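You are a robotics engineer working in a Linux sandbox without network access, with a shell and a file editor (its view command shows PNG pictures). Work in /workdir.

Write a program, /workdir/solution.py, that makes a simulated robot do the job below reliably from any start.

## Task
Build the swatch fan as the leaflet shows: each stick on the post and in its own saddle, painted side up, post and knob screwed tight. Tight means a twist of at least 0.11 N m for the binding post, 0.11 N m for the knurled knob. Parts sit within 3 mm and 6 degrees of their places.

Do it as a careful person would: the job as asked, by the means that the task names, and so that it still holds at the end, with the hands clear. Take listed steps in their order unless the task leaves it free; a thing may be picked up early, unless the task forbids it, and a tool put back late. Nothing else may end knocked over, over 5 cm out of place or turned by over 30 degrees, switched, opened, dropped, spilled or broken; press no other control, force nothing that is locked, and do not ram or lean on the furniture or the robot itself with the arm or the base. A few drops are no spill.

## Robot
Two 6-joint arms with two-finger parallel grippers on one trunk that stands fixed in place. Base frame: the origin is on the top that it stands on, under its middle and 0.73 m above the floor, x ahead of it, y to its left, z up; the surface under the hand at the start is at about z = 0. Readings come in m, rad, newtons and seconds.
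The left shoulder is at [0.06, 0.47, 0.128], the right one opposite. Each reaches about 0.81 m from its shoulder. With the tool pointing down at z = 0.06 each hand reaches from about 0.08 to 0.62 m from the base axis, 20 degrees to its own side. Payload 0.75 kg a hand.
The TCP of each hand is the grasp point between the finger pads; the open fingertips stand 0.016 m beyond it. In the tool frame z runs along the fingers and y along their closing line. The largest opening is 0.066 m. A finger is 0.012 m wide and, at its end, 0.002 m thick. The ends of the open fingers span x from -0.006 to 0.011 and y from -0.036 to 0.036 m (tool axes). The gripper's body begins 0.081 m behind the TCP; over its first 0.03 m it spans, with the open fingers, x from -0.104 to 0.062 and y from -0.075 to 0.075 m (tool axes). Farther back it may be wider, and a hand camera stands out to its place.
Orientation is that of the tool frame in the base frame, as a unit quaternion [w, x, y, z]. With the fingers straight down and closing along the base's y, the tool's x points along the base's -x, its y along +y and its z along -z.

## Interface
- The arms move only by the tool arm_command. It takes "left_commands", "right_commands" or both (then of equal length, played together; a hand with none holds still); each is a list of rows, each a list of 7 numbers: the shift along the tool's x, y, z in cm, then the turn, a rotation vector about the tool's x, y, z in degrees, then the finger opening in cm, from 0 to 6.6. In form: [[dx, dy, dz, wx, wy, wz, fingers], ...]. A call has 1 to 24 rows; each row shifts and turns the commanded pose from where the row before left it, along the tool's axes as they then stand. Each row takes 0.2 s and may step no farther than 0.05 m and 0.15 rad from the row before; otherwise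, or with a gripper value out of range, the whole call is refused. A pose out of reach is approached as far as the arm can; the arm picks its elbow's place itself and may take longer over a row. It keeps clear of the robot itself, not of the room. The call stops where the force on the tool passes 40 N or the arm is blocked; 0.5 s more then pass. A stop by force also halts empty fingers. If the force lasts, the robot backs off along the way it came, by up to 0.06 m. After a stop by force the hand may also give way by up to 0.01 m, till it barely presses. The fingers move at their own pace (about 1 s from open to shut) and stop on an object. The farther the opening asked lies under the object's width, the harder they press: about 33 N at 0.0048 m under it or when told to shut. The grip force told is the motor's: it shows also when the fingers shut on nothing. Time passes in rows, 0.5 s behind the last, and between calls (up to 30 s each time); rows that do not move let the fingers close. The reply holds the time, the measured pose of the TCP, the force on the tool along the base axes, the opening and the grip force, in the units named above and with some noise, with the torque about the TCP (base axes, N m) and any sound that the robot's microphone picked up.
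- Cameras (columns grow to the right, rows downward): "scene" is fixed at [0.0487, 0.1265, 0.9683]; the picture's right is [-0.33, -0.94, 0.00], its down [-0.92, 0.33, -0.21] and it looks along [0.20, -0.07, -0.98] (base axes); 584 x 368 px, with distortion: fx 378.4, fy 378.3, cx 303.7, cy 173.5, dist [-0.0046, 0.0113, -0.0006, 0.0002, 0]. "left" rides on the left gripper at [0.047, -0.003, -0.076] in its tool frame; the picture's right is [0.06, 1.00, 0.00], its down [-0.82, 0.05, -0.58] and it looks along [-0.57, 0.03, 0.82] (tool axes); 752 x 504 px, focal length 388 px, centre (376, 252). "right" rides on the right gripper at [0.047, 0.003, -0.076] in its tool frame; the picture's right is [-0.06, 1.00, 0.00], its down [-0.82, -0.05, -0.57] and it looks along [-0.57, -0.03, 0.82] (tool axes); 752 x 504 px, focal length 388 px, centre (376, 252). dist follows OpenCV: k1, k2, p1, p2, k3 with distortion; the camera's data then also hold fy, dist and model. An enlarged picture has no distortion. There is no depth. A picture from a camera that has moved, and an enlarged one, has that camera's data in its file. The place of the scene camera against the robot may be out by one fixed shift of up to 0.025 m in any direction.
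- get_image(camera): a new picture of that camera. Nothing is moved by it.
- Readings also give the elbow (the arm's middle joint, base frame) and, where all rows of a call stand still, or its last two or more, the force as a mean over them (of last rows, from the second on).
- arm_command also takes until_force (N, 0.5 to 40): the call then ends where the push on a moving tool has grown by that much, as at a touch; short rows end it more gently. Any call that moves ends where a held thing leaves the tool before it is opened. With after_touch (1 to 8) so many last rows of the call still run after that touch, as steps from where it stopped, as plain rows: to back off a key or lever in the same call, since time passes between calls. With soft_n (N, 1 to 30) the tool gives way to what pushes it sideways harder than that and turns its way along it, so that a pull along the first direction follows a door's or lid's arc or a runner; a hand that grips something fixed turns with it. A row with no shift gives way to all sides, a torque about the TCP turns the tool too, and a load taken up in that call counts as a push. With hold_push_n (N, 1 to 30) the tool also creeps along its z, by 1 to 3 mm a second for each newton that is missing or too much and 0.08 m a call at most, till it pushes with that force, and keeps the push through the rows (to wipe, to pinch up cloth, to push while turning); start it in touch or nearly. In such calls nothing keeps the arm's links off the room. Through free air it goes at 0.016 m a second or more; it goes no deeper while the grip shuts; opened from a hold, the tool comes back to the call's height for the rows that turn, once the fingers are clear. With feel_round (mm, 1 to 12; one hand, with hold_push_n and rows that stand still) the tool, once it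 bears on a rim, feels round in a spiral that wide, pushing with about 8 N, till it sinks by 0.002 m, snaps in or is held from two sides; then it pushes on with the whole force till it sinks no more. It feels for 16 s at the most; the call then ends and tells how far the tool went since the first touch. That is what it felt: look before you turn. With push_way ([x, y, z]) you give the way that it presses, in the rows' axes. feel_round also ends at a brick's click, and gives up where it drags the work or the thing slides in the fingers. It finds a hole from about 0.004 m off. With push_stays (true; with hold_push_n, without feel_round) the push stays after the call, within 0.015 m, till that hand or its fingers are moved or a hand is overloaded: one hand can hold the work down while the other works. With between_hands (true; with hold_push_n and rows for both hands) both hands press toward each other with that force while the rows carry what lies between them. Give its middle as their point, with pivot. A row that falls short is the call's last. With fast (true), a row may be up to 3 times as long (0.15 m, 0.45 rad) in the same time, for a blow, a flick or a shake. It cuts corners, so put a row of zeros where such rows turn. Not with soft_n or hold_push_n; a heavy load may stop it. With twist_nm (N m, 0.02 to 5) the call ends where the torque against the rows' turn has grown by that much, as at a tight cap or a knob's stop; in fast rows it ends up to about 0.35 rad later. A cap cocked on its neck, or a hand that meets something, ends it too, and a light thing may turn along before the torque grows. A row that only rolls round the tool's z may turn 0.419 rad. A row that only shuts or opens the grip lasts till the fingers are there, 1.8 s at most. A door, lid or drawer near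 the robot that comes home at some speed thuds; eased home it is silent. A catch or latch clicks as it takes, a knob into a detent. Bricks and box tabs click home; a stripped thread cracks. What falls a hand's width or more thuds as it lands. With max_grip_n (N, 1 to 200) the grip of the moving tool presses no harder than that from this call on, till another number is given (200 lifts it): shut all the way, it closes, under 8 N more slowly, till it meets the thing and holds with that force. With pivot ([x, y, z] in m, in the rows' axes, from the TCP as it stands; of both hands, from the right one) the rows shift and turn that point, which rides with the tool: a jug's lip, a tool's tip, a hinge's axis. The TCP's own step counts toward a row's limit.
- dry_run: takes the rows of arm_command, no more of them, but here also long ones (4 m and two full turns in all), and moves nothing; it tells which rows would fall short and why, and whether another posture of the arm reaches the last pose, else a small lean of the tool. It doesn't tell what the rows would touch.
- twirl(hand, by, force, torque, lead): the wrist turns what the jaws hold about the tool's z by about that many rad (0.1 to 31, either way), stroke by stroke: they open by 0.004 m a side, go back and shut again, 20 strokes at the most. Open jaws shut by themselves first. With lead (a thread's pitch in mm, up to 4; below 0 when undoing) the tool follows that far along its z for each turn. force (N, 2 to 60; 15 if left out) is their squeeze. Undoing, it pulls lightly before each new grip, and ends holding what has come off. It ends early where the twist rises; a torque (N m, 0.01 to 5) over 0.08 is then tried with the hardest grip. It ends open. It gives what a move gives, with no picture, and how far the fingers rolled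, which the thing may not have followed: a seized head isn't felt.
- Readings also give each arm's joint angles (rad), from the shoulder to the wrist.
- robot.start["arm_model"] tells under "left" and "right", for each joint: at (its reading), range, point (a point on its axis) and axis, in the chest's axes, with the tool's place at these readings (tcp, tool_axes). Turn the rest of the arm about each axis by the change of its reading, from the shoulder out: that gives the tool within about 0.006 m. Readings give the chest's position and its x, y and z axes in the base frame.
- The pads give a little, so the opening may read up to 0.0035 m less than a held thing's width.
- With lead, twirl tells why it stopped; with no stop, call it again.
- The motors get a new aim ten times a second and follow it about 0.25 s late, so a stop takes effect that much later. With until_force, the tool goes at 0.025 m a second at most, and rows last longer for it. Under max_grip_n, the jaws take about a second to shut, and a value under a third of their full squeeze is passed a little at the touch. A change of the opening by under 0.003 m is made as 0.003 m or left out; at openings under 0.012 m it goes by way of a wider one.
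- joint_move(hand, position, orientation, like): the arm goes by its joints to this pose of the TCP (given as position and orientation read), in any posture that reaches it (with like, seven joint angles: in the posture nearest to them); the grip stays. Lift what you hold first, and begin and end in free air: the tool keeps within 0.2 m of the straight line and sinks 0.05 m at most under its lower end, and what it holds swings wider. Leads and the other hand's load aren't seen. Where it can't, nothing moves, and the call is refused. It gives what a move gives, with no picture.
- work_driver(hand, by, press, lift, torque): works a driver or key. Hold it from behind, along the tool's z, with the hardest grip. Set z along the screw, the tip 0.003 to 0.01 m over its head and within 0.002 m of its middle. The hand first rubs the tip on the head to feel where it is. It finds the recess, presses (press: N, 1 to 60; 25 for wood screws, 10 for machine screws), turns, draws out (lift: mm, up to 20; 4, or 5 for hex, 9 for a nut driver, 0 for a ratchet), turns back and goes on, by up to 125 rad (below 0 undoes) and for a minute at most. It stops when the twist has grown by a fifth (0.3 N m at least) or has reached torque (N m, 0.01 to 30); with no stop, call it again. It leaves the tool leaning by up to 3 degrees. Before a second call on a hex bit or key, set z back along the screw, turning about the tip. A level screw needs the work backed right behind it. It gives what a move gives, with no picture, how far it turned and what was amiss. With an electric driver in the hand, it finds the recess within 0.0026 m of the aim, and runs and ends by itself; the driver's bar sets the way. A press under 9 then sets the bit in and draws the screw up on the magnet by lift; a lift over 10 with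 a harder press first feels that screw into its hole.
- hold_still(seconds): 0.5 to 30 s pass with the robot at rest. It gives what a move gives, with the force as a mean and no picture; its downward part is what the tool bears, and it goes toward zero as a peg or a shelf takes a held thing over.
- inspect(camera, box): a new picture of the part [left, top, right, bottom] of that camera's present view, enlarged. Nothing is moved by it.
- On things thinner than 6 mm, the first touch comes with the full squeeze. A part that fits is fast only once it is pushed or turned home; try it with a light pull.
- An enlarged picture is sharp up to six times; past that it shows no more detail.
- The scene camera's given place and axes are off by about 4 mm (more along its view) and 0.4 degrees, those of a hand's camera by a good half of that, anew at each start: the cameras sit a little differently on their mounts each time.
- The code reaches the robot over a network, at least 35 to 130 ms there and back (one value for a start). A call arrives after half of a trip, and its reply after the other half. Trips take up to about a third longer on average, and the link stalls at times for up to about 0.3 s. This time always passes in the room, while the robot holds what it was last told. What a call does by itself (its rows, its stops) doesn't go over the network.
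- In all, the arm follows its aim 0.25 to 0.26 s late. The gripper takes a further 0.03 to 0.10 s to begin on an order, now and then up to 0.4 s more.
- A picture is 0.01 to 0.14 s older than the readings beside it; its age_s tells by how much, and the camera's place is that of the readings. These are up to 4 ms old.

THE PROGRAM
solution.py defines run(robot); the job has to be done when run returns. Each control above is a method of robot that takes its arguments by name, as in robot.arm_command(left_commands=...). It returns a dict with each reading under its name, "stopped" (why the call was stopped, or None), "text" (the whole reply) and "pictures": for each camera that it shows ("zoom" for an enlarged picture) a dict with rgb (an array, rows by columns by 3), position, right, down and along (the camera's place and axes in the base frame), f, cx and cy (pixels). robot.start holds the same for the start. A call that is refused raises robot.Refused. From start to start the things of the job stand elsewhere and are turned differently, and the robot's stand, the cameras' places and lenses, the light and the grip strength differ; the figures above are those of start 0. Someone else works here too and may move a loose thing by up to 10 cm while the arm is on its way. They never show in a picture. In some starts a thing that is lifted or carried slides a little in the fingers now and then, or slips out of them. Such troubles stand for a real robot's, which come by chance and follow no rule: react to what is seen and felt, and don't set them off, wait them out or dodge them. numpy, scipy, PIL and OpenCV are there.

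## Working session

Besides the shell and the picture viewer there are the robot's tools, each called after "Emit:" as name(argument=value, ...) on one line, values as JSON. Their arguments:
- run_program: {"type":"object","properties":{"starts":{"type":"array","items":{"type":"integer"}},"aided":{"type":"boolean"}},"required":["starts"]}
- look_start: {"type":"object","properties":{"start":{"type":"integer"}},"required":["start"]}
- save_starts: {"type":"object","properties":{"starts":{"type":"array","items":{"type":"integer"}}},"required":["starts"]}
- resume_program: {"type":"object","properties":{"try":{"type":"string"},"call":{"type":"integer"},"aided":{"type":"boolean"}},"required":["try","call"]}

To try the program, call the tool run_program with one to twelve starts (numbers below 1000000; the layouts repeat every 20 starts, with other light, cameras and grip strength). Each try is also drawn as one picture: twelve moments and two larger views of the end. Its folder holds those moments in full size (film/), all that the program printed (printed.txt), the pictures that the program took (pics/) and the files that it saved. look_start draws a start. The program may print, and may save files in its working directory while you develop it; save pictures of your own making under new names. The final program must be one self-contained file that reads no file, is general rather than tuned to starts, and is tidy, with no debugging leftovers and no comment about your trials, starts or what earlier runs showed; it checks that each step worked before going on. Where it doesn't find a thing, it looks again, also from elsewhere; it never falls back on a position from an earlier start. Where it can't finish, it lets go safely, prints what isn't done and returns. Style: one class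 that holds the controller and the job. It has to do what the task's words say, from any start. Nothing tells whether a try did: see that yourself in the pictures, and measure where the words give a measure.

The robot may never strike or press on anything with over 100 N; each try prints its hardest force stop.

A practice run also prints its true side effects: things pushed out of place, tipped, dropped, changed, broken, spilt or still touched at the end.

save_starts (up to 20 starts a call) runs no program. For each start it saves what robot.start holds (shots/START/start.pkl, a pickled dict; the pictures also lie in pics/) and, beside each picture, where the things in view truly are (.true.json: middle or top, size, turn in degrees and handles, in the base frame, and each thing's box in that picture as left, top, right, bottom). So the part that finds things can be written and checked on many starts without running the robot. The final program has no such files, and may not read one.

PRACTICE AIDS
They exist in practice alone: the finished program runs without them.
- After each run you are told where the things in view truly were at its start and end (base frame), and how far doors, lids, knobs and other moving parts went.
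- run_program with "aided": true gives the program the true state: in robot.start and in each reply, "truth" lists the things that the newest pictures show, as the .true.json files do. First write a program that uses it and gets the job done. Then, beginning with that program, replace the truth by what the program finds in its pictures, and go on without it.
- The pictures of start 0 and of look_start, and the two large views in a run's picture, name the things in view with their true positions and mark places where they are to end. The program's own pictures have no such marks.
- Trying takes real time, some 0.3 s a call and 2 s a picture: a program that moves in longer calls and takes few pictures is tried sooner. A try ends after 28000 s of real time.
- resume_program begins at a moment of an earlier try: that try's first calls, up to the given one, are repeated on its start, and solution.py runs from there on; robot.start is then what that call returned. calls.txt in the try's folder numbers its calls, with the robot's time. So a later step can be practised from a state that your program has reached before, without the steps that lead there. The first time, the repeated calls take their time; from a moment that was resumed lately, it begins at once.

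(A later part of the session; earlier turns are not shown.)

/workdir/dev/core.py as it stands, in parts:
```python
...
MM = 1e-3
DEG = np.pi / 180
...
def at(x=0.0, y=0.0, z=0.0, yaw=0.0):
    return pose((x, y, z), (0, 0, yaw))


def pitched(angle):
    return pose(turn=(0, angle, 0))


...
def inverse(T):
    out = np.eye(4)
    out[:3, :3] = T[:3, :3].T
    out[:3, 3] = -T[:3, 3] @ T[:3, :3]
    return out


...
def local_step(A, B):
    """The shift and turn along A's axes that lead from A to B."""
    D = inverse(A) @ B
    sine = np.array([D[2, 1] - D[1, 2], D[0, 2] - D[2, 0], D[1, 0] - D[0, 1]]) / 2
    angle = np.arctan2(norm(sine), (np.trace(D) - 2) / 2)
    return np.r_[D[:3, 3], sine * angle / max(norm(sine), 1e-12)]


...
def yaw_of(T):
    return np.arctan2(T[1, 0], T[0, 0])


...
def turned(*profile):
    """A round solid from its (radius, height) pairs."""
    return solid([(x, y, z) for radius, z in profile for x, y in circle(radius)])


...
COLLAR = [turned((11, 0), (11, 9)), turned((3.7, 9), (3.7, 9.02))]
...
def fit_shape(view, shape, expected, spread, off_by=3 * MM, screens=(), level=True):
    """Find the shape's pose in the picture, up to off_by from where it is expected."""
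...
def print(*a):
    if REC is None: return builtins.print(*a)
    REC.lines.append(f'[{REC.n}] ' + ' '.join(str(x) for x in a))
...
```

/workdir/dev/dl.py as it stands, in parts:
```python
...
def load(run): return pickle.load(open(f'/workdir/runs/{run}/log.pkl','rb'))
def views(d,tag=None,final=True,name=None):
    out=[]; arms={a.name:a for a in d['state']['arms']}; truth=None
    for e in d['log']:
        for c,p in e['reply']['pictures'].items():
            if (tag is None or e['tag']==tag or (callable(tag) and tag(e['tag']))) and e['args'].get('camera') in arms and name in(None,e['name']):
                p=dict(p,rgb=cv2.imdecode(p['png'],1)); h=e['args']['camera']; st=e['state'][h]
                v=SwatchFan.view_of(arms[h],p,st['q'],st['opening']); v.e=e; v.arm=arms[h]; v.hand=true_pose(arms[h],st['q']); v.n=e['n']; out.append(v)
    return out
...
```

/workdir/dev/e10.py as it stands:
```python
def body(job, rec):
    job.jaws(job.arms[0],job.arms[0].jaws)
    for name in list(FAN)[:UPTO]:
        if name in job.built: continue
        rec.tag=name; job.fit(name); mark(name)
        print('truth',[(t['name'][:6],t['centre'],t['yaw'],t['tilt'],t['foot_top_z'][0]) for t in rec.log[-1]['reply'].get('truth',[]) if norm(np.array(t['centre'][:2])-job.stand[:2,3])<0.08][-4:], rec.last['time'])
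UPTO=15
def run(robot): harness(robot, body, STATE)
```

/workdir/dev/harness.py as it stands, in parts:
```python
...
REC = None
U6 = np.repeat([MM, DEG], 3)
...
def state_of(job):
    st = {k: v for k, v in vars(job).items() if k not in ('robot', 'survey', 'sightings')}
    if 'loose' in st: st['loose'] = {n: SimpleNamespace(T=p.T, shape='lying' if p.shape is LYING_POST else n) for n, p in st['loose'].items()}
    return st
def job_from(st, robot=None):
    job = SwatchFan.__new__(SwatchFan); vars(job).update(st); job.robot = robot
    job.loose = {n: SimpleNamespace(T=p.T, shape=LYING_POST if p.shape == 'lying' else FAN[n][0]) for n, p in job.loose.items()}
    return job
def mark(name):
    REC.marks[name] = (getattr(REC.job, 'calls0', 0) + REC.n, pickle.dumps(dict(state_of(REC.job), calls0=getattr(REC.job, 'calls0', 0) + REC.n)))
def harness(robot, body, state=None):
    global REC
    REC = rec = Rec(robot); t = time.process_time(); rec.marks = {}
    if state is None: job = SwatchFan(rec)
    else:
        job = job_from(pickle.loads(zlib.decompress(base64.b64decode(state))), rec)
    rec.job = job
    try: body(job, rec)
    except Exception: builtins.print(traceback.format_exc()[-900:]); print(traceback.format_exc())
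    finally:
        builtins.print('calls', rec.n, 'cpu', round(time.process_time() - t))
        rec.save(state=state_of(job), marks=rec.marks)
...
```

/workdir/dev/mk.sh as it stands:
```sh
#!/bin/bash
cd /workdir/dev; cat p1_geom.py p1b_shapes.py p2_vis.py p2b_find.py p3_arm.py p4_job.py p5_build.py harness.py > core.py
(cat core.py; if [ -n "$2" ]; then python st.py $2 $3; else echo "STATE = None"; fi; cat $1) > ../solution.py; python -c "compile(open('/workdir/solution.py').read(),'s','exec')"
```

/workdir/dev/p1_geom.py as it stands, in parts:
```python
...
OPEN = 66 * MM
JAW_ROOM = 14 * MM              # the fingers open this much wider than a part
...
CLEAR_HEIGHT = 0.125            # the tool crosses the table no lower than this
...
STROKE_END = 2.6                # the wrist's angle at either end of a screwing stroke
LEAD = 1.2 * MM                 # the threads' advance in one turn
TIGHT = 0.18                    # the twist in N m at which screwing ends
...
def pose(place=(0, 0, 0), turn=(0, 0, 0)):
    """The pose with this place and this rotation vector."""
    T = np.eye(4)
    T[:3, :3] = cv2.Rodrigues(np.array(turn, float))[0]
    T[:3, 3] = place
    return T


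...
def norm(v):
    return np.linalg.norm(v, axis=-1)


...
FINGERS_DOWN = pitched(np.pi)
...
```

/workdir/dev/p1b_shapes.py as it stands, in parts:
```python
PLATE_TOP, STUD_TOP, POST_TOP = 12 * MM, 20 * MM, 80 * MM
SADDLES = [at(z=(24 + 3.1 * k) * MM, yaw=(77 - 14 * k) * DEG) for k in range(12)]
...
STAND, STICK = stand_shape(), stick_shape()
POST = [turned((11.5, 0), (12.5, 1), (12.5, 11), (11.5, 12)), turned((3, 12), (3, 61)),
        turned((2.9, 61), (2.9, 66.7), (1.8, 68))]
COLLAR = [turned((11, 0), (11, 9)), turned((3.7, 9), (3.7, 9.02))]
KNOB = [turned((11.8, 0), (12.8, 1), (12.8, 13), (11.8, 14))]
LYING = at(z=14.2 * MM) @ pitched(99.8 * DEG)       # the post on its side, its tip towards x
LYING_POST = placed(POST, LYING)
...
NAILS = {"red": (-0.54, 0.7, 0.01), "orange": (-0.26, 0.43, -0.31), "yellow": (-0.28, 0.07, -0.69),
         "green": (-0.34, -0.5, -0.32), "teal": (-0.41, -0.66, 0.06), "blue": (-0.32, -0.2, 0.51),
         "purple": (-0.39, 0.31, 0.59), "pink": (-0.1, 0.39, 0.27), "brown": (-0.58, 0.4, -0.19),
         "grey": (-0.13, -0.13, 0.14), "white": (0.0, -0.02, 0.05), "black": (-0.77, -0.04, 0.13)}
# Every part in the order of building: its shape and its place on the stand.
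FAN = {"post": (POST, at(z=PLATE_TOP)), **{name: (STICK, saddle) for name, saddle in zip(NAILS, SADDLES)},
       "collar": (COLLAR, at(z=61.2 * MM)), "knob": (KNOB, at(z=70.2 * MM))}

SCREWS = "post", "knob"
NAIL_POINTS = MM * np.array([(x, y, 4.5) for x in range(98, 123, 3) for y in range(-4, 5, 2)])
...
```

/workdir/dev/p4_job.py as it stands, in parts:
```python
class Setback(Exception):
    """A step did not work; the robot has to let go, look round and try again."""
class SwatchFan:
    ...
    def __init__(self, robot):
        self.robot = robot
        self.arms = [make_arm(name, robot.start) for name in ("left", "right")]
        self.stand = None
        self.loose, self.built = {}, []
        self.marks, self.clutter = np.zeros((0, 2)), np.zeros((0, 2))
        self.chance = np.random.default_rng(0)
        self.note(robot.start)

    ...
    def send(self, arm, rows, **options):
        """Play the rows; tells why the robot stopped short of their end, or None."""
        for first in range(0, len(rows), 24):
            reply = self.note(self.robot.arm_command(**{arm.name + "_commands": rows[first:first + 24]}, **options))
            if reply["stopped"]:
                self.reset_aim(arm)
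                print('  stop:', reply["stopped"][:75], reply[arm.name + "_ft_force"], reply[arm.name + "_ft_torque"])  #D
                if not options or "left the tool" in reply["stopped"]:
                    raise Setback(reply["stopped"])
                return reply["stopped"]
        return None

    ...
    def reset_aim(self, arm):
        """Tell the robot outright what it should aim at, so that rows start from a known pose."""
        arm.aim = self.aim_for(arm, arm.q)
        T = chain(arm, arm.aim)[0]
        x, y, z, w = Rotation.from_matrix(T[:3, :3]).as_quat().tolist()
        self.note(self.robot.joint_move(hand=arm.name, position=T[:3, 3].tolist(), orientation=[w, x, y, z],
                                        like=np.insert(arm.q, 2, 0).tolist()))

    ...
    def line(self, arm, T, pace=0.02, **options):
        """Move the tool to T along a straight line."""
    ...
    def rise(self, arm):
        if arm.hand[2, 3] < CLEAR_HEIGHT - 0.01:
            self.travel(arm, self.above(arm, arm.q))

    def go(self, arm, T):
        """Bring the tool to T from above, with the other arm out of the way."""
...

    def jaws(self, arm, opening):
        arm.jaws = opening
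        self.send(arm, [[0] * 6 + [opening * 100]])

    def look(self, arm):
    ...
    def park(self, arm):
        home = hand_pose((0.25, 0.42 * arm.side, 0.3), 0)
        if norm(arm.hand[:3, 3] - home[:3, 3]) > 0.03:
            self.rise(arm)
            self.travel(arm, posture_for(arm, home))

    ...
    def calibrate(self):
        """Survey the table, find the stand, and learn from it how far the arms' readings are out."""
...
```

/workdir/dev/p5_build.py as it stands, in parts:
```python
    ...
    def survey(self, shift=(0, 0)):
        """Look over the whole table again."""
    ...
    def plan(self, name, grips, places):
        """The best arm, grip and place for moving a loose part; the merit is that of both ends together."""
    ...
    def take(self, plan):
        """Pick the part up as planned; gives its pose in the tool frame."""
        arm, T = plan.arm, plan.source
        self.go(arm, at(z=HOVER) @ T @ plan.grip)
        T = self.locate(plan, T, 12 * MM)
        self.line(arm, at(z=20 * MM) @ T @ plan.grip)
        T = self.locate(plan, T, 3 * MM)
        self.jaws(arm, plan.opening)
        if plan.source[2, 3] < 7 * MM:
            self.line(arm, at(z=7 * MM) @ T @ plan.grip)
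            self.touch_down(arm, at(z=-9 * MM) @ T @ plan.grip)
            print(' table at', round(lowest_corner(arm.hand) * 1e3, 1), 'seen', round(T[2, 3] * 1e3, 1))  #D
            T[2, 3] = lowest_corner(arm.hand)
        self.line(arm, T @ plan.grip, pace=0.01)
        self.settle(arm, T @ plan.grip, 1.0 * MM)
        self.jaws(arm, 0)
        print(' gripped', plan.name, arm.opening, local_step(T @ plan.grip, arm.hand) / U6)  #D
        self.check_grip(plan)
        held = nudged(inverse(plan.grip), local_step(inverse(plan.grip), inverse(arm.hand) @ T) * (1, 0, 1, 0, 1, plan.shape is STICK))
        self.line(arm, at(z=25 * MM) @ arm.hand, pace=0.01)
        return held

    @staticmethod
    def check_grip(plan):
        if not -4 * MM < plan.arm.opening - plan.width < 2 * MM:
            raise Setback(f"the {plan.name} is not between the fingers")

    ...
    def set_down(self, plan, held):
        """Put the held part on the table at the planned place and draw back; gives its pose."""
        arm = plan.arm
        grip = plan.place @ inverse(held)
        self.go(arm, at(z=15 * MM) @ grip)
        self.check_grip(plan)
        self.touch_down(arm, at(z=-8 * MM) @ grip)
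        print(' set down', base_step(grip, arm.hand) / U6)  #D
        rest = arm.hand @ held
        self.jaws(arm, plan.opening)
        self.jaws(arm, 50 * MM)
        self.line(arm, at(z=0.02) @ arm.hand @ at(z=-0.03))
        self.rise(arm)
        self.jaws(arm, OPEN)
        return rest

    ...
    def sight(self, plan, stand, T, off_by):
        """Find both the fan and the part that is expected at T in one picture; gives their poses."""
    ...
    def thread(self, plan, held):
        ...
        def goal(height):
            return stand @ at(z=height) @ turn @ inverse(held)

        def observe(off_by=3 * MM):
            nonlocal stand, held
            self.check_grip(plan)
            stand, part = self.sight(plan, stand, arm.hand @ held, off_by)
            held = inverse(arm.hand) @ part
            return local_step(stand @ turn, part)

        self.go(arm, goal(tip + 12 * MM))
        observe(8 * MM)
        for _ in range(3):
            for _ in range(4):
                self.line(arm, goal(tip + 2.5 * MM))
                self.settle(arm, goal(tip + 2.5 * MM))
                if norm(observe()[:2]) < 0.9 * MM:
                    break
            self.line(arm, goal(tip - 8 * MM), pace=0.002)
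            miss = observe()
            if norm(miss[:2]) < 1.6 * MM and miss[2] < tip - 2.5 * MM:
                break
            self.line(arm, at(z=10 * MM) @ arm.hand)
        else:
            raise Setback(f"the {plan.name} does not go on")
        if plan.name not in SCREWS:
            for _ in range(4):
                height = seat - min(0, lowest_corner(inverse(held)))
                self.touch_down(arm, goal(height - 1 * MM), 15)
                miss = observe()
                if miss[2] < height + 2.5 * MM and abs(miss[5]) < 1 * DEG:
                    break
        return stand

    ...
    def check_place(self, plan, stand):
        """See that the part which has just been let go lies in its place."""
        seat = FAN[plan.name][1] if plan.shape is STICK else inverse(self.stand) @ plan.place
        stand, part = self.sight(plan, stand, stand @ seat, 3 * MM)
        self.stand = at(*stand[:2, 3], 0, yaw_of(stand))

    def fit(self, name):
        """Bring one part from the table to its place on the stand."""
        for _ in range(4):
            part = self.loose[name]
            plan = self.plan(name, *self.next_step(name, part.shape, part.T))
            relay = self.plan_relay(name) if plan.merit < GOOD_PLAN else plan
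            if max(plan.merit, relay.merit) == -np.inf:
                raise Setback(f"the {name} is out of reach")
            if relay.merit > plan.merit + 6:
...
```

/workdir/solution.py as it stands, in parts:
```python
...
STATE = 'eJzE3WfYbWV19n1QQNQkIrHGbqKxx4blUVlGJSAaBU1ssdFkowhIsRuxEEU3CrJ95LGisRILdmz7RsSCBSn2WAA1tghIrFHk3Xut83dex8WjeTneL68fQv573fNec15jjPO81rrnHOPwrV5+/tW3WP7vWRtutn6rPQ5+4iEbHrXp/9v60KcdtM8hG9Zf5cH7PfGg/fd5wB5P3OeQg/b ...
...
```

View /workdir/tmp/m.png

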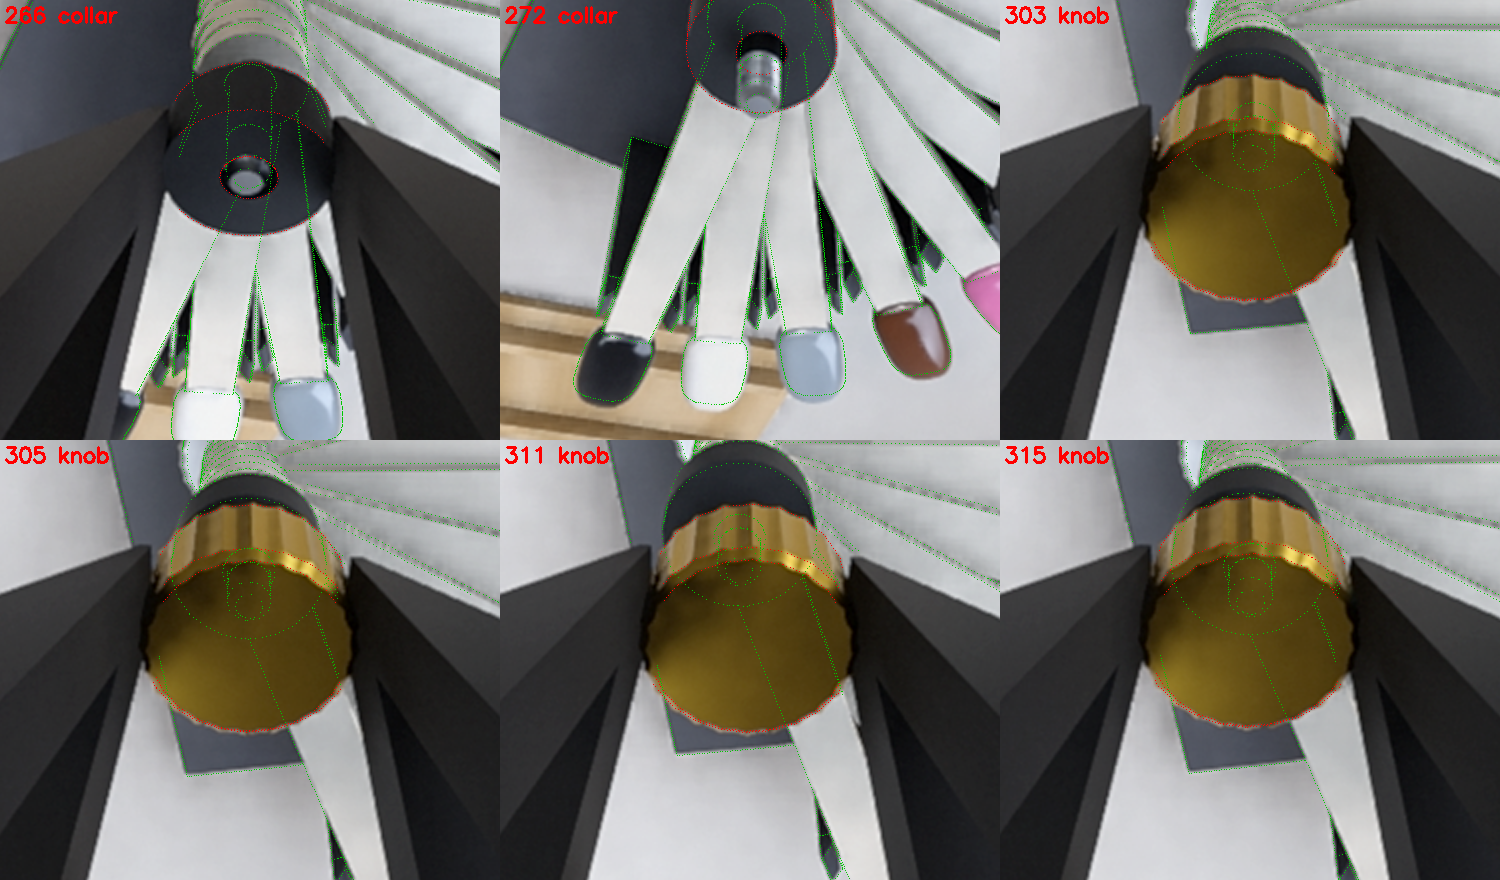

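```bash
cd /workdir/dev && cat > t27.py <<'E'
from dl import *
d=load('025_start0'); V={v.n:v for v in views(d)}
print([t for t in d['log'][290]['reply']['truth'] if t['name'].split()[-1] in('knob','collar','post')])
def tz(v,n): return [t['foot_top_z'][0]*1e3 for t in v.e['reply']['truth'] if n in t['name']]
for R,r0,h,c in [(12.8,11.8,14,1),(13.1,12.1,14,1),(13.1,12.5,14,.6),(13.1,13,14,.1),(13,12.5,14,.5),(13,12.9,14,.1),(13.2,12.6,14,.6)]:
    K=[turned((r0,0),(R,c),(R,h-c),(r0,h))]; out=[]
    for n in (293,303,305,315,329):
        v=V[n]; (_,P),(b,F)=v.e['fits']
        for _ in range(3): f=fit_shape(v,K,P,[2*MM,.7*MM,2*MM,2*DEG,4*DEG,3*DEG],4*MM,level=False); P=f.T
        D=local_step(F@at(yaw=yaw_of(inverse(F)@P)),P); out.append(f'{f.score:.2f} x{D[0]/MM:.1f} dz{D[2]/MM-tz(v,"knob")[0]:.1f} p{D[4]/DEG:.1f} |')
    print(R,r0,*out)
for R,h in [(11,9),(11.1,9),(10.9,9)]:
    K=[turned((R,0),(R,h)),COLLAR[1]]; out=[]
    for n in (261,264,266,268,272):
        v=V[n]; (_,P),(b,F)=v.e['fits']
        for _ in range(3): f=fit_shape(v,K,P,[2*MM,.7*MM,2*MM,2*DEG,4*DEG,3*DEG],4*MM,level=False); P=f.T
        D=local_step(F@at(yaw=yaw_of(inverse(F)@P)),P); out.append(f'{f.score:.2f} x{D[0]/MM:.1f} dz{D[2]/MM-tz(v,"collar")[0]:.1f} p{D[4]/DEG:.1f} |')
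    print(R,h,*out)
E
python t27.py
```

```text
[{'name': 'spacer collar', 'centre': [0.243, 0.068, 0.064], 'size': [0.022, 0.022, 0.009], 'yaw': -148.0, 'tilt': 1, 'foot_top_z': [0.059, 0.069]}, {'name': 'binding post', 'centre': [0.243, 0.068, 0.046], 'size': [0.025, 0.025, 0.068], 'yaw': -3.0, 'tilt': 0, 'foot_top_z': [0.012, 0.08]}, {'name': 'knurled knob', 'centre': [0.242, 0.068, 0.098], 'size': [0.026, 0.026, 0.014], 'yaw': -42.0, 'tilt': 0, 'foot_top_z': [0.09, 0.105]}]
12.8 11.8 0.66 x-2.5 dz2.6 p0.7 | 0.68 x-0.4 dz2.6 p0.1 | 0.66 x-1.5 dz2.3 p0.6 | 0.67 x-1.5 dz1.9 p0.4 | 0.67 x-1.5 dz1.9 p0.1 |
13.1 12.1 0.68 x-1.6 dz1.0 p1.2 | 0.68 x0.5 dz1.0 p0.6 | 0.68 x-0.6 dz0.7 p1.2 | 0.69 x-0.6 dz0.3 p0.9 | 0.67 x-0.6 dz0.5 p0.6 |
13.1 12.5 0.61 x-1.2 dz-0.2 p2.8 | 0.60 x1.0 dz-0.2 p2.2 | 0.60 x-0.1 dz-0.5 p2.9 | 0.59 x-0.1 dz-0.9 p2.6 | 0.60 x-0.3 dz-0.7 p2.3 |
13.1 13 0.66 x-0.3 dz-1.0 p-1.8 | 0.65 x2.0 dz-1.5 p-1.9 | 0.62 x-0.9 dz-0.1 p1.5 | 0.61 x-1.1 dz-0.3 p1.6 | 0.62 x0.2 dz-1.0 p-1.5 |
13 12.5 0.60 x-1.3 dz-0.0 p3.1 | 0.60 x0.8 dz0.0 p2.5 | 0.60 x-0.3 dz-0.3 p3.1 | 0.61 x-0.3 dz-0.7 p2.9 | 0.61 x-0.4 dz-0.6 p2.8 |
13 12.9 0.65 x-0.5 dz-0.6 p-1.9 | 0.65 x1.7 dz-0.9 p-2.1 | 0.61 x-1.2 dz0.4 p1.3 | 0.60 x-1.1 dz-0.1 p0.9 | 0.63 x-0.0 dz-0.5 p-1.8 |
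13.2 12.6 0.60 x-0.9 dz-0.7 p3.0 | 0.61 x1.3 dz-0.7 p2.4 | 0.60 x0.1 dz-0.8 p3.0 | 0.59 x0.1 dz-1.4 p2.8 | 0.59 x0.1 dz-1.4 p2.6 |
11 9 0.70 x0.1 dz0.7 p0.4 | 0.69 x-0.1 dz1.1 p-0.1 | 0.65 x-0.8 dz0.8 p-0.4 | 0.60 x-0.5 dz0.3 p-0.7 | 0.67 x-0.9 dz1.8 p-1.0 |
11.1 9 0.69 x0.5 dz0.3 p0.5 | 0.69 x0.3 dz0.6 p-0.0 | 0.66 x-0.5 dz0.4 p-0.1 | 0.62 x-0.1 dz-0.2 p-0.6 | 0.67 x-0.3 dz1.0 p-0.9 |
10.9 9 0.69 x-0.4 dz1.2 p0.2 | 0.69 x-0.5 dz1.5 p-0.3 | 0.65 x-1.3 dz1.3 p-0.5 | 0.62 x-1.0 dz0.8 p-0.9 | 0.66 x-1.4 dz2.5 p-1.1 |
```

```bash
cd /workdir/dev && python - <<'E'
s=open('p1b_shapes.py').read()
s=s.replace("KNOB = [turned((11.8, 0), (12.8, 1), (12.8, 13), (11.8, 14))]","KNOB = [turned((12.15, 0), (13.15, 1), (13.15, 13), (12.15, 14))]").replace("turned((11, 0), (11, 9))","turned((11.1, 0), (11.1, 9))")
a=s.index('FAN = {'); b=s.index('SCREWS =')
s=s[:a]+'''FAN = {"post": (POST, at(z=PLATE_TOP)),
       **{name: (STICK, SADDLES[k] @ at(z=-0.1 * k * MM) @ pitched(-0.1 * k / 78)) for k, name in enumerate(NAILS)},
       "collar": (COLLAR, at(z=60 * MM)), "knob": (KNOB, at(z=69 * MM))}
'''+s[b:]
open('p1b_shapes.py','w').write(s)
s=open('p5_build.py').read()
s=s.replace("miss[2] < tip - 2.5 * MM","miss[2] < tip - 1.5 * MM").replace('''        arm = plan.arm
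        for _ in range(12):''','''        arm = plan.arm
        self.reset_aim(arm)
        for _ in range(16):''')
open('p5_build.py','w').write(s)
E
./mk.sh e10.py 025_start0 collar
```

```text
call 699
```

Emit:
resume_program(try="025_start0", call=699, aided=true)

```text
start 0: the program ran to its end; ended at 1062 s after 107 calls; force stops 0; side effects: none; picture: runs/026_start0/film.png
truly, at the start (base frame, m): swatch stick middle [0.25, -0.166, 0.018], turned -74.0 degrees; swatch stick middle [0.35, 0.322, 0.018], turned 83.0 degrees; swatch stick middle [0.352, -0.139, 0.018], turned -74.0 degrees; swatch stick middle [0.245, 0.333, 0.018], turned 83.0 degrees; swatch stick middle [0.181, -0.184, 0.018], turned -76.0 degrees; swatch stick middle [0.384, 0.319, 0.018], turned 84.0 degrees; swatch stick middle [0.282, -0.157, 0.018], turned -76.0 degrees; swatch stick middle [0.279, 0.329, 0.018], turned 84.0 degrees; swatch stick middle [0.216, -0.175, 0.018], turned -75.0 degrees; swatch stick middle [0.417, 0.316, 0.018], turned 85.0 degrees; swatch stick middle [0.313, 0.326, 0.018], turned 85.0 degrees; swatch stick middle [0.317, -0.148, 0.018], turned -75.0 degrees; spacer collar middle [0.435, 0.037, 0.005], turned -106.0 degrees; binding post middle [0.14, 0.286, 0.009], turned 63.0 degrees; knurled knob middle [0.415, 0.192, 0.007], turned 21.0 degrees; fan stand middle [0.275, 0.065, 0.032], turned -90.0 degrees
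truly, at the end (base frame, m): swatch stick middle [0.263, 0.13, 0.027], turned 70.0 degrees; swatch stick middle [0.276, 0.124, 0.03], turned 56.0 degrees; swatch stick middle [0.287, 0.115, 0.033], turned 43.0 degrees; swatch stick middle [0.296, 0.103, 0.036], turned 28.0 degrees; swatch stick middle [0.301, 0.089, 0.039], turned 14.0 degrees; swatch stick middle [0.303, 0.075, 0.042], turned 0.0 degrees; swatch stick middle [0.301, 0.061, 0.045], turned -14.0 degrees; swatch stick middle [0.296, 0.047, 0.048], turned -27.0 degrees; swatch stick middle [0.288, 0.035, 0.051], turned -41.0 degrees; swatch stick middle [0.277, 0.025, 0.055], turned -56.0 degrees; swatch stick middle [0.264, 0.019, 0.058], turned -69.0 degrees; swatch stick middle [0.25, 0.016, 0.061], turned -83.0 degrees; spacer collar middle [0.243, 0.075, 0.064], turned -153.0 degrees; binding post middle [0.243, 0.074, 0.046], turned -7.0 degrees; knurled knob middle [0.243, 0.074, 0.078], turned -46.0 degrees; fan stand middle [0.273, 0.071, 0.032], turned -97.0 degrees
calls 107 cpu 3
```

```bash
cd /workdir/dev; cut -c1-220 ../runs/026_start0/out.txt | grep -v -e colour | sed 's/part .* fan/fan/; s/fan \([0-9.]*\) .* rel/\1 rel/' | tail -70; python - <<'E'
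from dl import *
d=load('026_start0'); last=None
for e in d['log']:
    T=e['reply'].get('truth',[]) or []
    s=[(t['centre'][:2],t['yaw']) for t in T if t['name']=='fan stand']; k=[(t['centre'][2],t['yaw']) for t in T if 'knob' in t['name']]+[t['yaw'] for t in T if 'post' in t['name']]
    if s and (s,k)!=last and e['n']>25: print(e['n'],s,k); last=s,k
E
```

```text
[1] plan knob ('left', np.float64(39.4), 'lean', 0, 'place', array([247.,  72.,  69.]), -101, 'from', -40)
[6]  locate knob 0.75 140 [-1.81  1.91  0.51 -0.    0.    0.6 ] [0.37 0.15 1.03] z 0.6
[8]  locate knob 0.72 170 [ 0.13 -0.04  0.84 -0.    0.    0.37] [0.37 0.14 0.82] z 1.4
[12]   stop: stopped in row 9 (left hand): the force on the tool changed by as much as w [0.7, -0.9, 0.3] [0.01, -0.01, 0.01]
[14]   stop: stopped in row 5 (left hand): the force on the tool changed by as much as w [-3.0, 2.9, 0.2] [-0.04, -0.11, -0.1]
[14]  table at 2.0 seen 1.4
[16]  gripped knob 0.0251 [ 0.17  0.26  0.27  0.08  0.03 -0.03]
[22]  sight knob 0.54 rel [-2.26 -2.77 -0.29  1.52  0.1 ] z 90.3
[27]  sight knob 0.53 rel [ 0.47 -0.1  -0.01  0.09  0.21] z 81.5
[29]  sight knob 0.53 rel [0.17 0.18 0.2  0.96 0.4 ] z 77.4
[30]   roll 1.97 from -0.63
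[34]   regrip 0.59 [ 0.52  0.41 -0.29  0.    0.    0.  ] [-1.18 -4.22 78.59]
[35]   roll 5.19 from 2.59
[40]   regrip 0.6 [-0.9  -0.5  -1.16  0.    0.    0.  ] [-1.36 -4.25 77.7 ]
[41]   roll 5.19 from 2.59
[46]   regrip 0.58 [-0.28 -0.22 -1.51  0.    0.   -0.  ] [-1.27 -3.85 77.46]
[47]   roll 5.19 from 2.59
[52]   regrip 0.58 [-1.54  0.51 -2.44  0.    0.   -0.  ] [-1.5  -4.21 76.8 ]
[59]   regrip 0.64 [ 1.57  0.42 -0.82 -0.58 -1.47 -0.1 ] [-1.38 -4.   76.29]
[62]   regrip 0.64 [ 0.46 -0.14 -0.29 -0.42 -1.67 -0.  ] [-1.28 -4.08 75.99]
[63]   roll 5.19 from 2.59
[68]   regrip 0.66 [-0.55  0.06  0.24  0.   -0.    0.  ] [-1.41 -3.16 74.82]
[69]   roll 5.2 from 2.6
[74]   regrip 0.64 [-0.37  0.54  0.03  0.   -0.    0.  ] [-1.82 -1.83 73.85]
[75]   roll 5.19 from 2.59
[80]   regrip 0.63 [ 4.9   0.64  0.68  0.   -0.01  0.  ] [-1.04  2.13 73.72]
[88]   regrip 0.62 [ 0.24 -0.27 -0.22  0.19  0.49 -0.11] [-0.89  2.45 73.53]
[89]   roll 5.17 from 2.57
[92]   stop: stopped in row 9 (left hand): the torque grew by the amount asked; the comm [1.1, -3.3, 1.3] [0.08, 0.15, -0.3]
[95]   regrip 0.65 [ 0.    0.89  0.33  0.   -0.   -0.  ] [-1.16  2.31 72.66]
[96]    twist 0.11
[97]    twist 0.07
[98]    twist 0.11
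[99]    twist 0.07
[100]    twist 0.1
[102]    twist 0.31
[103]    twist 0.32
[107]  sight knob 0.55 rel [-0.28  0.4   2.21  0.03  3.24] z 70.3
[107] truth [('spacer', [0.243, 0.075, 0.064], -153.0, 1, 0.059), ('bindin', [0.243, 0.074, 0.046], -7.0, 0, 0.012), ('knurle', [0.243, 0.074, 0.078], -46.0, 0, 0.071), ('fan st', [0.273, 0.071, 0.032], -97.0, 0, 0.0)] 1
26 [([0.273, 0.067], -92.0)] [(0.088, -41.0), -3.0]
28 [([0.273, 0.067], -93.0)] [(0.084, -42.0), -3.0]
31 [([0.273, 0.067], -93.0)] [(0.084, -154.0), -3.0]
36 [([0.273, 0.067], -93.0)] [(0.083, 3.0), -3.0]
37 [([0.273, 0.067], -93.0)] [(0.083, -91.0), -3.0]
42 [([0.273, 0.067], -93.0)] [(0.082, 66.0), -3.0]
43 [([0.273, 0.067], -93.0)] [(0.082, -28.0), -3.0]
48 [([0.273, 0.067], -93.0)] [(0.081, 129.0), -4.0]
49 [([0.273, 0.067], -93.0)] [(0.081, 35.0), -4.0]
64 [([0.273, 0.067], -93.0)] [(0.081, -168.0), -4.0]
65 [([0.273, 0.067], -93.0)] [(0.08, 98.0), -4.0]
70 [([0.273, 0.068], -93.0)] [(0.08, -106.0), -4.0]
71 [([0.273, 0.068], -93.0)] [(0.08, 161.0), -4.0]
72 [([0.273, 0.068], -94.0)] [(0.079, 160.0), -5.0]
75 [([0.273, 0.068], -94.0)] [(0.08, 160.0), -5.0]
76 [([0.272, 0.068], -94.0)] [(0.079, -44.0), -5.0]
77 [([0.272, 0.068], -94.0)] [(0.079, -137.0), -5.0]
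78 [([0.273, 0.071], -97.0)] [(0.079, -140.0), -7.0]
90 [([0.273, 0.071], -97.0)] [(0.078, 17.0), -7.0]
91 [([0.273, 0.071], -97.0)] [(0.078, -44.0), -7.0]
102 [([0.273, 0.071], -97.0)] [(0.078, -46.0), -8.0]
104 [([0.273, 0.071], -97.0)] [(0.078, -46.0), -7.0]
```

```bash
cd /workdir/dev && python - <<'E'
s=open('p1b_shapes.py').read()
s=s.replace('at(z=69 * MM)','at(z=71 * MM)')
open('p1b_shapes.py','w').write(s)
s=open('p1_geom.py').read()
s=s.replace('LEAD = 1.2 * MM ','LEAD = 1.1 * MM ')
open('p1_geom.py','w').write(s)
s=open('p4_job.py').read()
s=s.replace('''    def jaws(self, arm, opening):
        arm.jaws = opening
        self.send(arm, [[0] * 6 + [opening * 100]])
''','''    def jaws(self, arm, opening, force=200):
        arm.jaws = opening
        self.send(arm, [[0] * 6 + [opening * 100]], max_grip_n=force)
''').replace('''if not options or "left the tool" in reply["stopped"]:''','''if not {"until_force", "twist_nm"} & set(options) or "left the tool" in reply["stopped"]:''')
s=s.replace("        self.loose, self.built = {}, []\n","        self.loose, self.built = {}, []\n        self.carried = None\n")
s=s.replace('''            if reply["stopped"]:
                self.reset_aim''','''            if any(w in reply['text'].split('truth')[0] for w in ('thud', 'crack', 'click', 'sound', 'heard')): print('  SOUND', [l for l in reply['text'].split('\\n') if not l.startswith(('left', 'right', 'time', 'chest', 'truth'))])  #D
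            if reply["stopped"]:
                self.reset_aim''')
open('p4_job.py','w').write(s)
s=open('p5_build.py').read()
s=s.replace('''            self.jaws(arm, 0)
            self.check_grip(plan)
            if seated''','''            self.jaws(arm, 0, 200 if seated else 24)
            self.check_grip(plan)
            if seated''')
s=s.replace('''        self.line(arm, at(z=25 * MM) @ arm.hand, pace=0.01)
        return held
''','''        self.carried = SimpleNamespace(**{**vars(plan), "place": T}), held
        self.line(arm, at(z=25 * MM) @ arm.hand, pace=0.01)
        return held
''')
s=s.replace('''        rest = arm.hand @ held
''','''        rest, self.carried = arm.hand @ held, None
''')
s=s.replace('''        self.go(arm, goal(tip + 12 * MM))
        observe(8 * MM)
''','''        self.go(arm, goal(max(tip + 12 * MM, 75 * MM)))
        observe(10 * MM)
        if plan.shape is POST:
            self.line(arm, goal(tip + 12 * MM))
            observe()
''')
s=s.replace('''            raise Setback(f"the {plan.name} does not go on")
''','''            raise Setback(f"the {plan.name} does not go on")
        self.carried = None
''')
s=s.replace('''        seat = FAN[plan.name][1] if plan.shape is STICK else inverse(self.stand) @ plan.place
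        stand, part = self.sight(plan, stand, stand @ seat, 3 * MM)
        self.stand = at(*stand[:2, 3], 0, yaw_of(stand))
''','''        seat = FAN[plan.name][1]
        if plan.shape is not STICK:
            seat = seat @ at(yaw=yaw_of(inverse(stand) @ plan.arm.hand @ FINGERS_DOWN))
        if plan.name in SCREWS:
            stand = pose((*(plan.arm.hand @ inverse(plan.grip))[:2, 3] - stand[:2, 3], 0)) @ stand
        stand, part = self.sight(plan, stand, stand @ seat, 6 * MM)
        self.stand = at(*stand[:2, 3], 0, yaw_of(stand))
        miss = local_step(stand @ seat, part)
        print(' place', plan.name, miss / U6)  #D
        if norm(miss[:2]) > 2.2 * MM or abs(miss[2]) > 2.5 * MM or plan.shape is STICK and norm(miss[4:]) > 2.5 * DEG:
            raise Setback(f"the {plan.name} is not in its place")
''')
s+='''
    def recover(self):
        """Put back whatever is still in the fingers, and get both hands clear."""
        for arm in self.arms:
            self.reset_aim(arm)
        if self.carried:
            plan, held = self.carried
            try:
                self.check_grip(plan)
                self.line(plan.arm, at(z=max(0, CLEAR_HEIGHT - 0.015 - plan.arm.hand[2, 3])) @ plan.arm.hand)
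                self.set_down(plan, held)
            except Setback:
                self.carried = None
        for arm in self.arms:
            self.jaws(arm, max(arm.opening, min(arm.opening + JAW_ROOM, 40 * MM)))
            self.rise(arm)
            self.jaws(arm, OPEN)

    def build(self):
        """Fit the parts in their order; after a setback, look over the table and try the part again."""
        for name in FAN:
            REC.tag = name  #D
            for attempt in range(6):
                if name in self.built: break  #D
                try:
                    if attempt or name not in self.loose:
                        self.survey(self.chance.uniform(-0.03, 0.03, 2))
                    if name not in self.loose:
                        raise Setback(f"the {name} is nowhere to be seen")
                    self.fit(name)
                    mark(name)  #D
                    break
                except (Setback, self.robot.Refused) as reason:
                    print(f"Setback with the {name}: {reason}")
                    mark(f'{name}_fail{attempt}')  #D
                    if attempt >= 2: raise  #D
                    self.recover()
            else:
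                return
'''
open('p5_build.py','w').write(s)
s=open('harness.py').read()
s=s.replace("    if 'loose' in st:","    if st.get('carried'): st['carried'] = (SimpleNamespace(**{**vars(st['carried'][0]), 'shape': 'lying' if st['carried'][0].shape is LYING_POST else st['carried'][0].name}), st['carried'][1])\n    if 'loose' in st:")
s=s.replace("    return job\n","    job.carried = st.get('carried')\n    if job.carried: job.carried[0].shape = LYING_POST if job.carried[0].shape == 'lying' else FAN[job.carried[0].name][0]\n    return job\n")
s=s.replace("except Exception: builtins.print(traceback.format_exc()[-900:]);","except Exception: builtins.print(traceback.format_exc()[-200:]);")
s=s.replace("builtins.print('calls', rec.n,","builtins.print('built', len(job.built), [l[:90] for l in rec.lines if 'Setback with' in l], 'calls', rec.n,")
open('harness.py','w').write(s)
E
cat > full.py <<'E'
def body(job, rec):
    if STATE is None: job.calibrate(); mark('cal')
    else: job.jaws(job.arms[0], job.arms[0].jaws)
    job.build()
    for arm in job.arms: job.park(arm)
def run(robot): harness(robot, body, STATE)
E
./mk.sh full.py
```

```text
(no output)
```

Emit:
run_program(starts=[1,2,3,4], aided=true)

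```text
start 1: the program ran to its end; ended at 1039 s after 718 calls; force stops 0; side effects: none; picture: runs/027_start1/film.png
truly, at the start (base frame, m): swatch stick middle [0.235, -0.277, 0.018], turned -89.0 degrees; swatch stick middle [0.245, 0.166, 0.018], turned 73.0 degrees; swatch stick middle [0.34, -0.277, 0.018], turned -89.0 degrees; swatch stick middle [0.144, 0.195, 0.018], turned 73.0 degrees; swatch stick middle [0.163, -0.278, 0.018], turned -91.0 degrees; swatch stick middle [0.278, 0.157, 0.018], turned 74.0 degrees; swatch stick middle [0.268, -0.277, 0.018], turned -91.0 degrees; swatch stick middle [0.176, 0.186, 0.018], turned 74.0 degrees; swatch stick middle [0.199, -0.278, 0.018], turned -90.0 degrees; swatch stick middle [0.31, 0.148, 0.018], turned 75.0 degrees; swatch stick middle [0.209, 0.176, 0.018], turned 75.0 degrees; swatch stick middle [0.304, -0.277, 0.018], turned -90.0 degrees; spacer collar middle [0.093, -0.017, 0.005], turned 171.0 degrees; binding post middle [0.143, -0.064, 0.008], turned 117.0 degrees; knurled knob middle [0.141, -0.152, 0.007], turned -3.0 degrees; fan stand middle [0.275, -0.035, 0.032], turned -90.0 degrees
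truly, at the end (base frame, m): swatch stick middle [0.258, 0.024, 0.027], turned 77.0 degrees; swatch stick middle [0.271, 0.019, 0.03], turned 62.0 degrees; swatch stick middle [0.283, 0.01, 0.033], turned 48.0 degrees; swatch stick middle [0.293, 0.0, 0.036], turned 34.0 degrees; swatch stick middle [0.299, -0.013, 0.039], turned 20.0 degrees; swatch stick middle [0.302, -0.027, 0.042], turned 6.0 degrees; swatch stick middle [0.302, -0.042, 0.045], turned -9.0 degrees; swatch stick middle [0.298, -0.056, 0.048], turned -22.0 degrees; swatch stick middle [0.292, -0.068, 0.051], turned -36.0 degrees; swatch stick middle [0.282, -0.079, 0.055], turned -50.0 degrees; swatch stick middle [0.27, -0.087, 0.058], turned -64.0 degrees; swatch stick middle [0.241, -0.089, 0.045], turned -93.0 degrees; spacer collar middle [0.093, -0.017, 0.005], turned 171.0 degrees; binding post middle [0.244, -0.034, 0.046], turned 43.0 degrees; knurled knob middle [0.141, -0.152, 0.007], turned -3.0 degrees; stick rest middle [0.251, -0.275, 0.008], turned -90.0 degrees
line 1406, in body
    job.build()
    ~~~~~~~~~^^
  File "solution.py", line 1329, in build
    raise Setback(f"the {name} is nowhere to be seen")
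<run_path>.Setback: the black is nowhere to be seen

built 12 ['[634] Setback with the black: the black has shifted in the fingers', '[676] Setback with the black: the black is nowhere to be seen', '[718] Setback with the black: the black is nowhere to be seen'] calls 718 cpu 73

start 2: the program ran to its end; ended at 247 s after 140 calls; force stops 0; side effects: none; picture: runs/027_start2/film.png
truly, at the start (base frame, m): swatch stick middle [0.194, -0.277, 0.018], turned -90.0 degrees; swatch stick middle [0.198, 0.175, 0.018], turned 67.0 degrees; swatch stick middle [0.299, -0.278, 0.018], turned -90.0 degrees; swatch stick middle [0.1, 0.214, 0.018], turned 67.0 degrees; swatch stick middle [0.122, -0.276, 0.018], turned -92.0 degrees; swatch stick middle [0.229, 0.163, 0.018], turned 68.0 degrees; swatch stick middle [0.227, -0.277, 0.018], turned -92.0 degrees; swatch stick middle [0.132, 0.202, 0.018], turned 68.0 degrees; swatch stick middle [0.158, -0.276, 0.018], turned -91.0 degrees; swatch stick middle [0.261, 0.15, 0.018], turned 69.0 degrees; swatch stick middle [0.163, 0.189, 0.018], turned 69.0 degrees; swatch stick middle [0.263, -0.278, 0.018], turned -91.0 degrees; spacer collar middle [0.119, -0.02, 0.005], turned -75.0 degrees; binding post middle [0.281, -0.153, 0.009], turned 124.0 degrees; knurled knob middle [0.33, 0.02, 0.007], turned 18.0 degrees; leaflet middle [0.525, 0.041, 0.133], turned -99.0 degrees
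truly, at the end (base frame, m): swatch stick middle [0.198, 0.175, 0.018], turned 67.0 degrees; swatch stick middle [0.299, -0.278, 0.018], turned -90.0 degrees; swatch stick middle [0.1, 0.214, 0.018], turned 67.0 degrees; swatch stick middle [0.122, -0.276, 0.018], turned -92.0 degrees; swatch stick middle [0.229, 0.163, 0.018], turned 68.0 degrees; swatch stick middle [0.227, -0.277, 0.018], turned -92.0 degrees; swatch stick middle [0.132, 0.202, 0.018], turned 68.0 degrees; swatch stick middle [0.261, 0.15, 0.018], turned 69.0 degrees; swatch stick middle [0.163, 0.189, 0.018], turned 69.0 degrees; swatch stick middle [0.263, -0.278, 0.018], turned -91.0 degrees; spacer collar middle [0.119, -0.02, 0.005], turned -75.0 degrees; binding post middle [0.127, -0.079, 0.034], turned -95.0 degrees; knurled knob middle [0.33, 0.02, 0.007], turned 18.0 degrees; fan stand middle [0.225, -0.035, 0.032], turned -90.0 degrees; stick rest middle [0.21, -0.275, 0.008], turned -91.0 degrees; stick rest middle [0.18, 0.18, 0.008], turned -112.0 degrees
 68, in call
           ~~~~~~~~~~~~^^
Refused: it found no way there; nothing moved

built 0 ['[138] Setback with the post: it found no way there; nothing moved'] calls 138 cpu 40

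start 3: the program ran to its end; ended at 1243 s after 848 calls; force stops 0; side effects: none; picture: runs/027_start3/film.png
truly, at the start (base frame, m): swatch stick middle [0.229, -0.113, 0.018], turned -93.0 degrees; swatch stick middle [0.269, 0.333, 0.018], turned 86.0 degrees; swatch stick middle [0.334, -0.12, 0.018], turned -93.0 degrees; swatch stick middle [0.164, 0.339, 0.018], turned 86.0 degrees; swatch stick middle [0.157, -0.109, 0.018], turned -95.0 degrees; swatch stick middle [0.303, 0.332, 0.018], turned 87.0 degrees; swatch stick middle [0.262, -0.116, 0.018], turned -95.0 degrees; swatch stick middle [0.198, 0.337, 0.018], turned 87.0 degrees; swatch stick middle [0.193, -0.111, 0.018], turned -94.0 degrees; swatch stick middle [0.336, 0.33, 0.018], turned 88.0 degrees; swatch stick middle [0.232, 0.335, 0.018], turned 88.0 degrees; swatch stick middle [0.298, -0.118, 0.018], turned -94.0 degrees; spacer collar middle [0.379, 0.101, 0.005], turned 142.0 degrees; binding post middle [0.507, 0.369, 0.008], turned 72.0 degrees; knurled knob middle [0.112, 0.196, 0.007], turned -7.0 degrees; fan stand middle [0.275, 0.115, 0.032], turned -90.0 degrees
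truly, at the end (base frame, m): swatch stick middle [0.26, 0.171, 0.027], turned 78.0 degrees; swatch stick middle [0.274, 0.166, 0.03], turned 64.0 degrees; swatch stick middle [0.286, 0.158, 0.033], turned 50.0 degrees; swatch stick middle [0.296, 0.147, 0.036], turned 36.0 degrees; swatch stick middle [0.302, 0.134, 0.039], turned 21.0 degrees; swatch stick middle [0.306, 0.121, 0.042], turned 8.0 degrees; swatch stick middle [0.306, 0.106, 0.045], turned -6.0 degrees; swatch stick middle [0.303, 0.092, 0.048], turned -20.0 degrees; swatch stick middle [0.296, 0.079, 0.051], turned -34.0 degrees; swatch stick middle [0.287, 0.068, 0.055], turned -48.0 degrees; swatch stick middle [0.275, 0.06, 0.058], turned -62.0 degrees; swatch stick middle [0.261, 0.055, 0.061], turned -76.0 degrees; spacer collar middle [0.247, 0.113, 0.064], turned -137.0 degrees; binding post middle [0.247, 0.112, 0.046], turned 116.0 degrees; knurled knob middle [0.247, 0.112, 0.078], turned -27.0 degrees; open polish bottle middle [0.269, -0.3, 0.033], turned -78.0 degrees
 line 1406, in body
    job.build()
    ~~~~~~~~~^^
  File "solution.py", line 1329, in build
    raise Setback(f"the {name} is nowhere to be seen")
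<run_path>.Setback: the knob is nowhere to be seen

built 14 ['[81] Setback with the post: the post is not where it was', '[765] Setback with the knob: stopped in row 10 (left hand): the held thing left the tool; ', '[806] Setback with the knob: the knob is nowhere to be seen', '[848] Setback with the knob: the knob is nowhere to be seen'] calls 848 cpu 88

start 4: the program ran to its end; ended at 1068 s after 754 calls; force stops 0; side effects: none; picture: runs/027_start4/film.png
truly, at the start (base frame, m): swatch stick middle [0.126, -0.192, 0.018], turned -102.0 degrees; swatch stick middle [0.206, 0.25, 0.018], turned 75.0 degrees; swatch stick middle [0.228, -0.216, 0.018], turned -102.0 degrees; swatch stick middle [0.104, 0.274, 0.018], turned 75.0 degrees; swatch stick middle [0.056, -0.176, 0.018], turned -104.0 degrees; swatch stick middle [0.239, 0.242, 0.018], turned 76.0 degrees; swatch stick middle [0.158, -0.2, 0.018], turned -104.0 degrees; swatch stick middle [0.137, 0.266, 0.018], turned 76.0 degrees; swatch stick middle [0.091, -0.184, 0.018], turned -103.0 degrees; swatch stick middle [0.272, 0.234, 0.018], turned 77.0 degrees; swatch stick middle [0.17, 0.258, 0.018], turned 77.0 degrees; swatch stick middle [0.193, -0.208, 0.018], turned -103.0 degrees; spacer collar middle [0.333, -0.222, 0.005], turned -15.0 degrees; binding post middle [0.442, 0.293, 0.008], turned 150.0 degrees; knurled knob middle [0.357, -0.046, 0.007], turned 59.0 degrees; leaflet middle [0.497, 0.004, 0.133], turned -92.0 degrees
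truly, at the end (base frame, m): swatch stick middle [0.21, 0.075, 0.027], turned 76.0 degrees; swatch stick middle [0.223, 0.07, 0.03], turned 62.0 degrees; swatch stick middle [0.235, 0.061, 0.033], turned 47.0 degrees; swatch stick middle [0.244, 0.05, 0.036], turned 34.0 degrees; swatch stick middle [0.251, 0.037, 0.039], turned 20.0 degrees; swatch stick middle [0.254, 0.023, 0.042], turned 6.0 degrees; swatch stick middle [0.254, 0.009, 0.045], turned -8.0 degrees; swatch stick middle [0.25, -0.006, 0.048], turned -22.0 degrees; swatch stick middle [0.243, -0.018, 0.051], turned -36.0 degrees; swatch stick middle [0.233, -0.028, 0.055], turned -50.0 degrees; swatch stick middle [0.22, -0.036, 0.058], turned -64.0 degrees; swatch stick middle [0.206, -0.041, 0.061], turned -78.0 degrees; spacer collar middle [0.195, 0.018, 0.064], turned -17.0 degrees; binding post middle [0.194, 0.017, 0.046], turned 114.0 degrees; knurled knob middle [0.194, 0.017, 0.084], turned -28.0 degrees; open polish bottle middle [0.275, -0.353, 0.033], turned -96.0 degrees
 line 1406, in body
    job.build()
    ~~~~~~~~~^^
  File "solution.py", line 1329, in build
    raise Setback(f"the {name} is nowhere to be seen")
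<run_path>.Setback: the knob is nowhere to be seen

built 14 ['[530] Setback with the black: stopped in row 2 (right hand): the held thing left the tool;', '[669] Setback with the knob: the right arm cannot reach along a line', '[712] Setback with the knob: the knob is nowhere to be seen', '[754] Setback with the knob: the knob is nowhere to be seen'] calls 754 cpu 68
```

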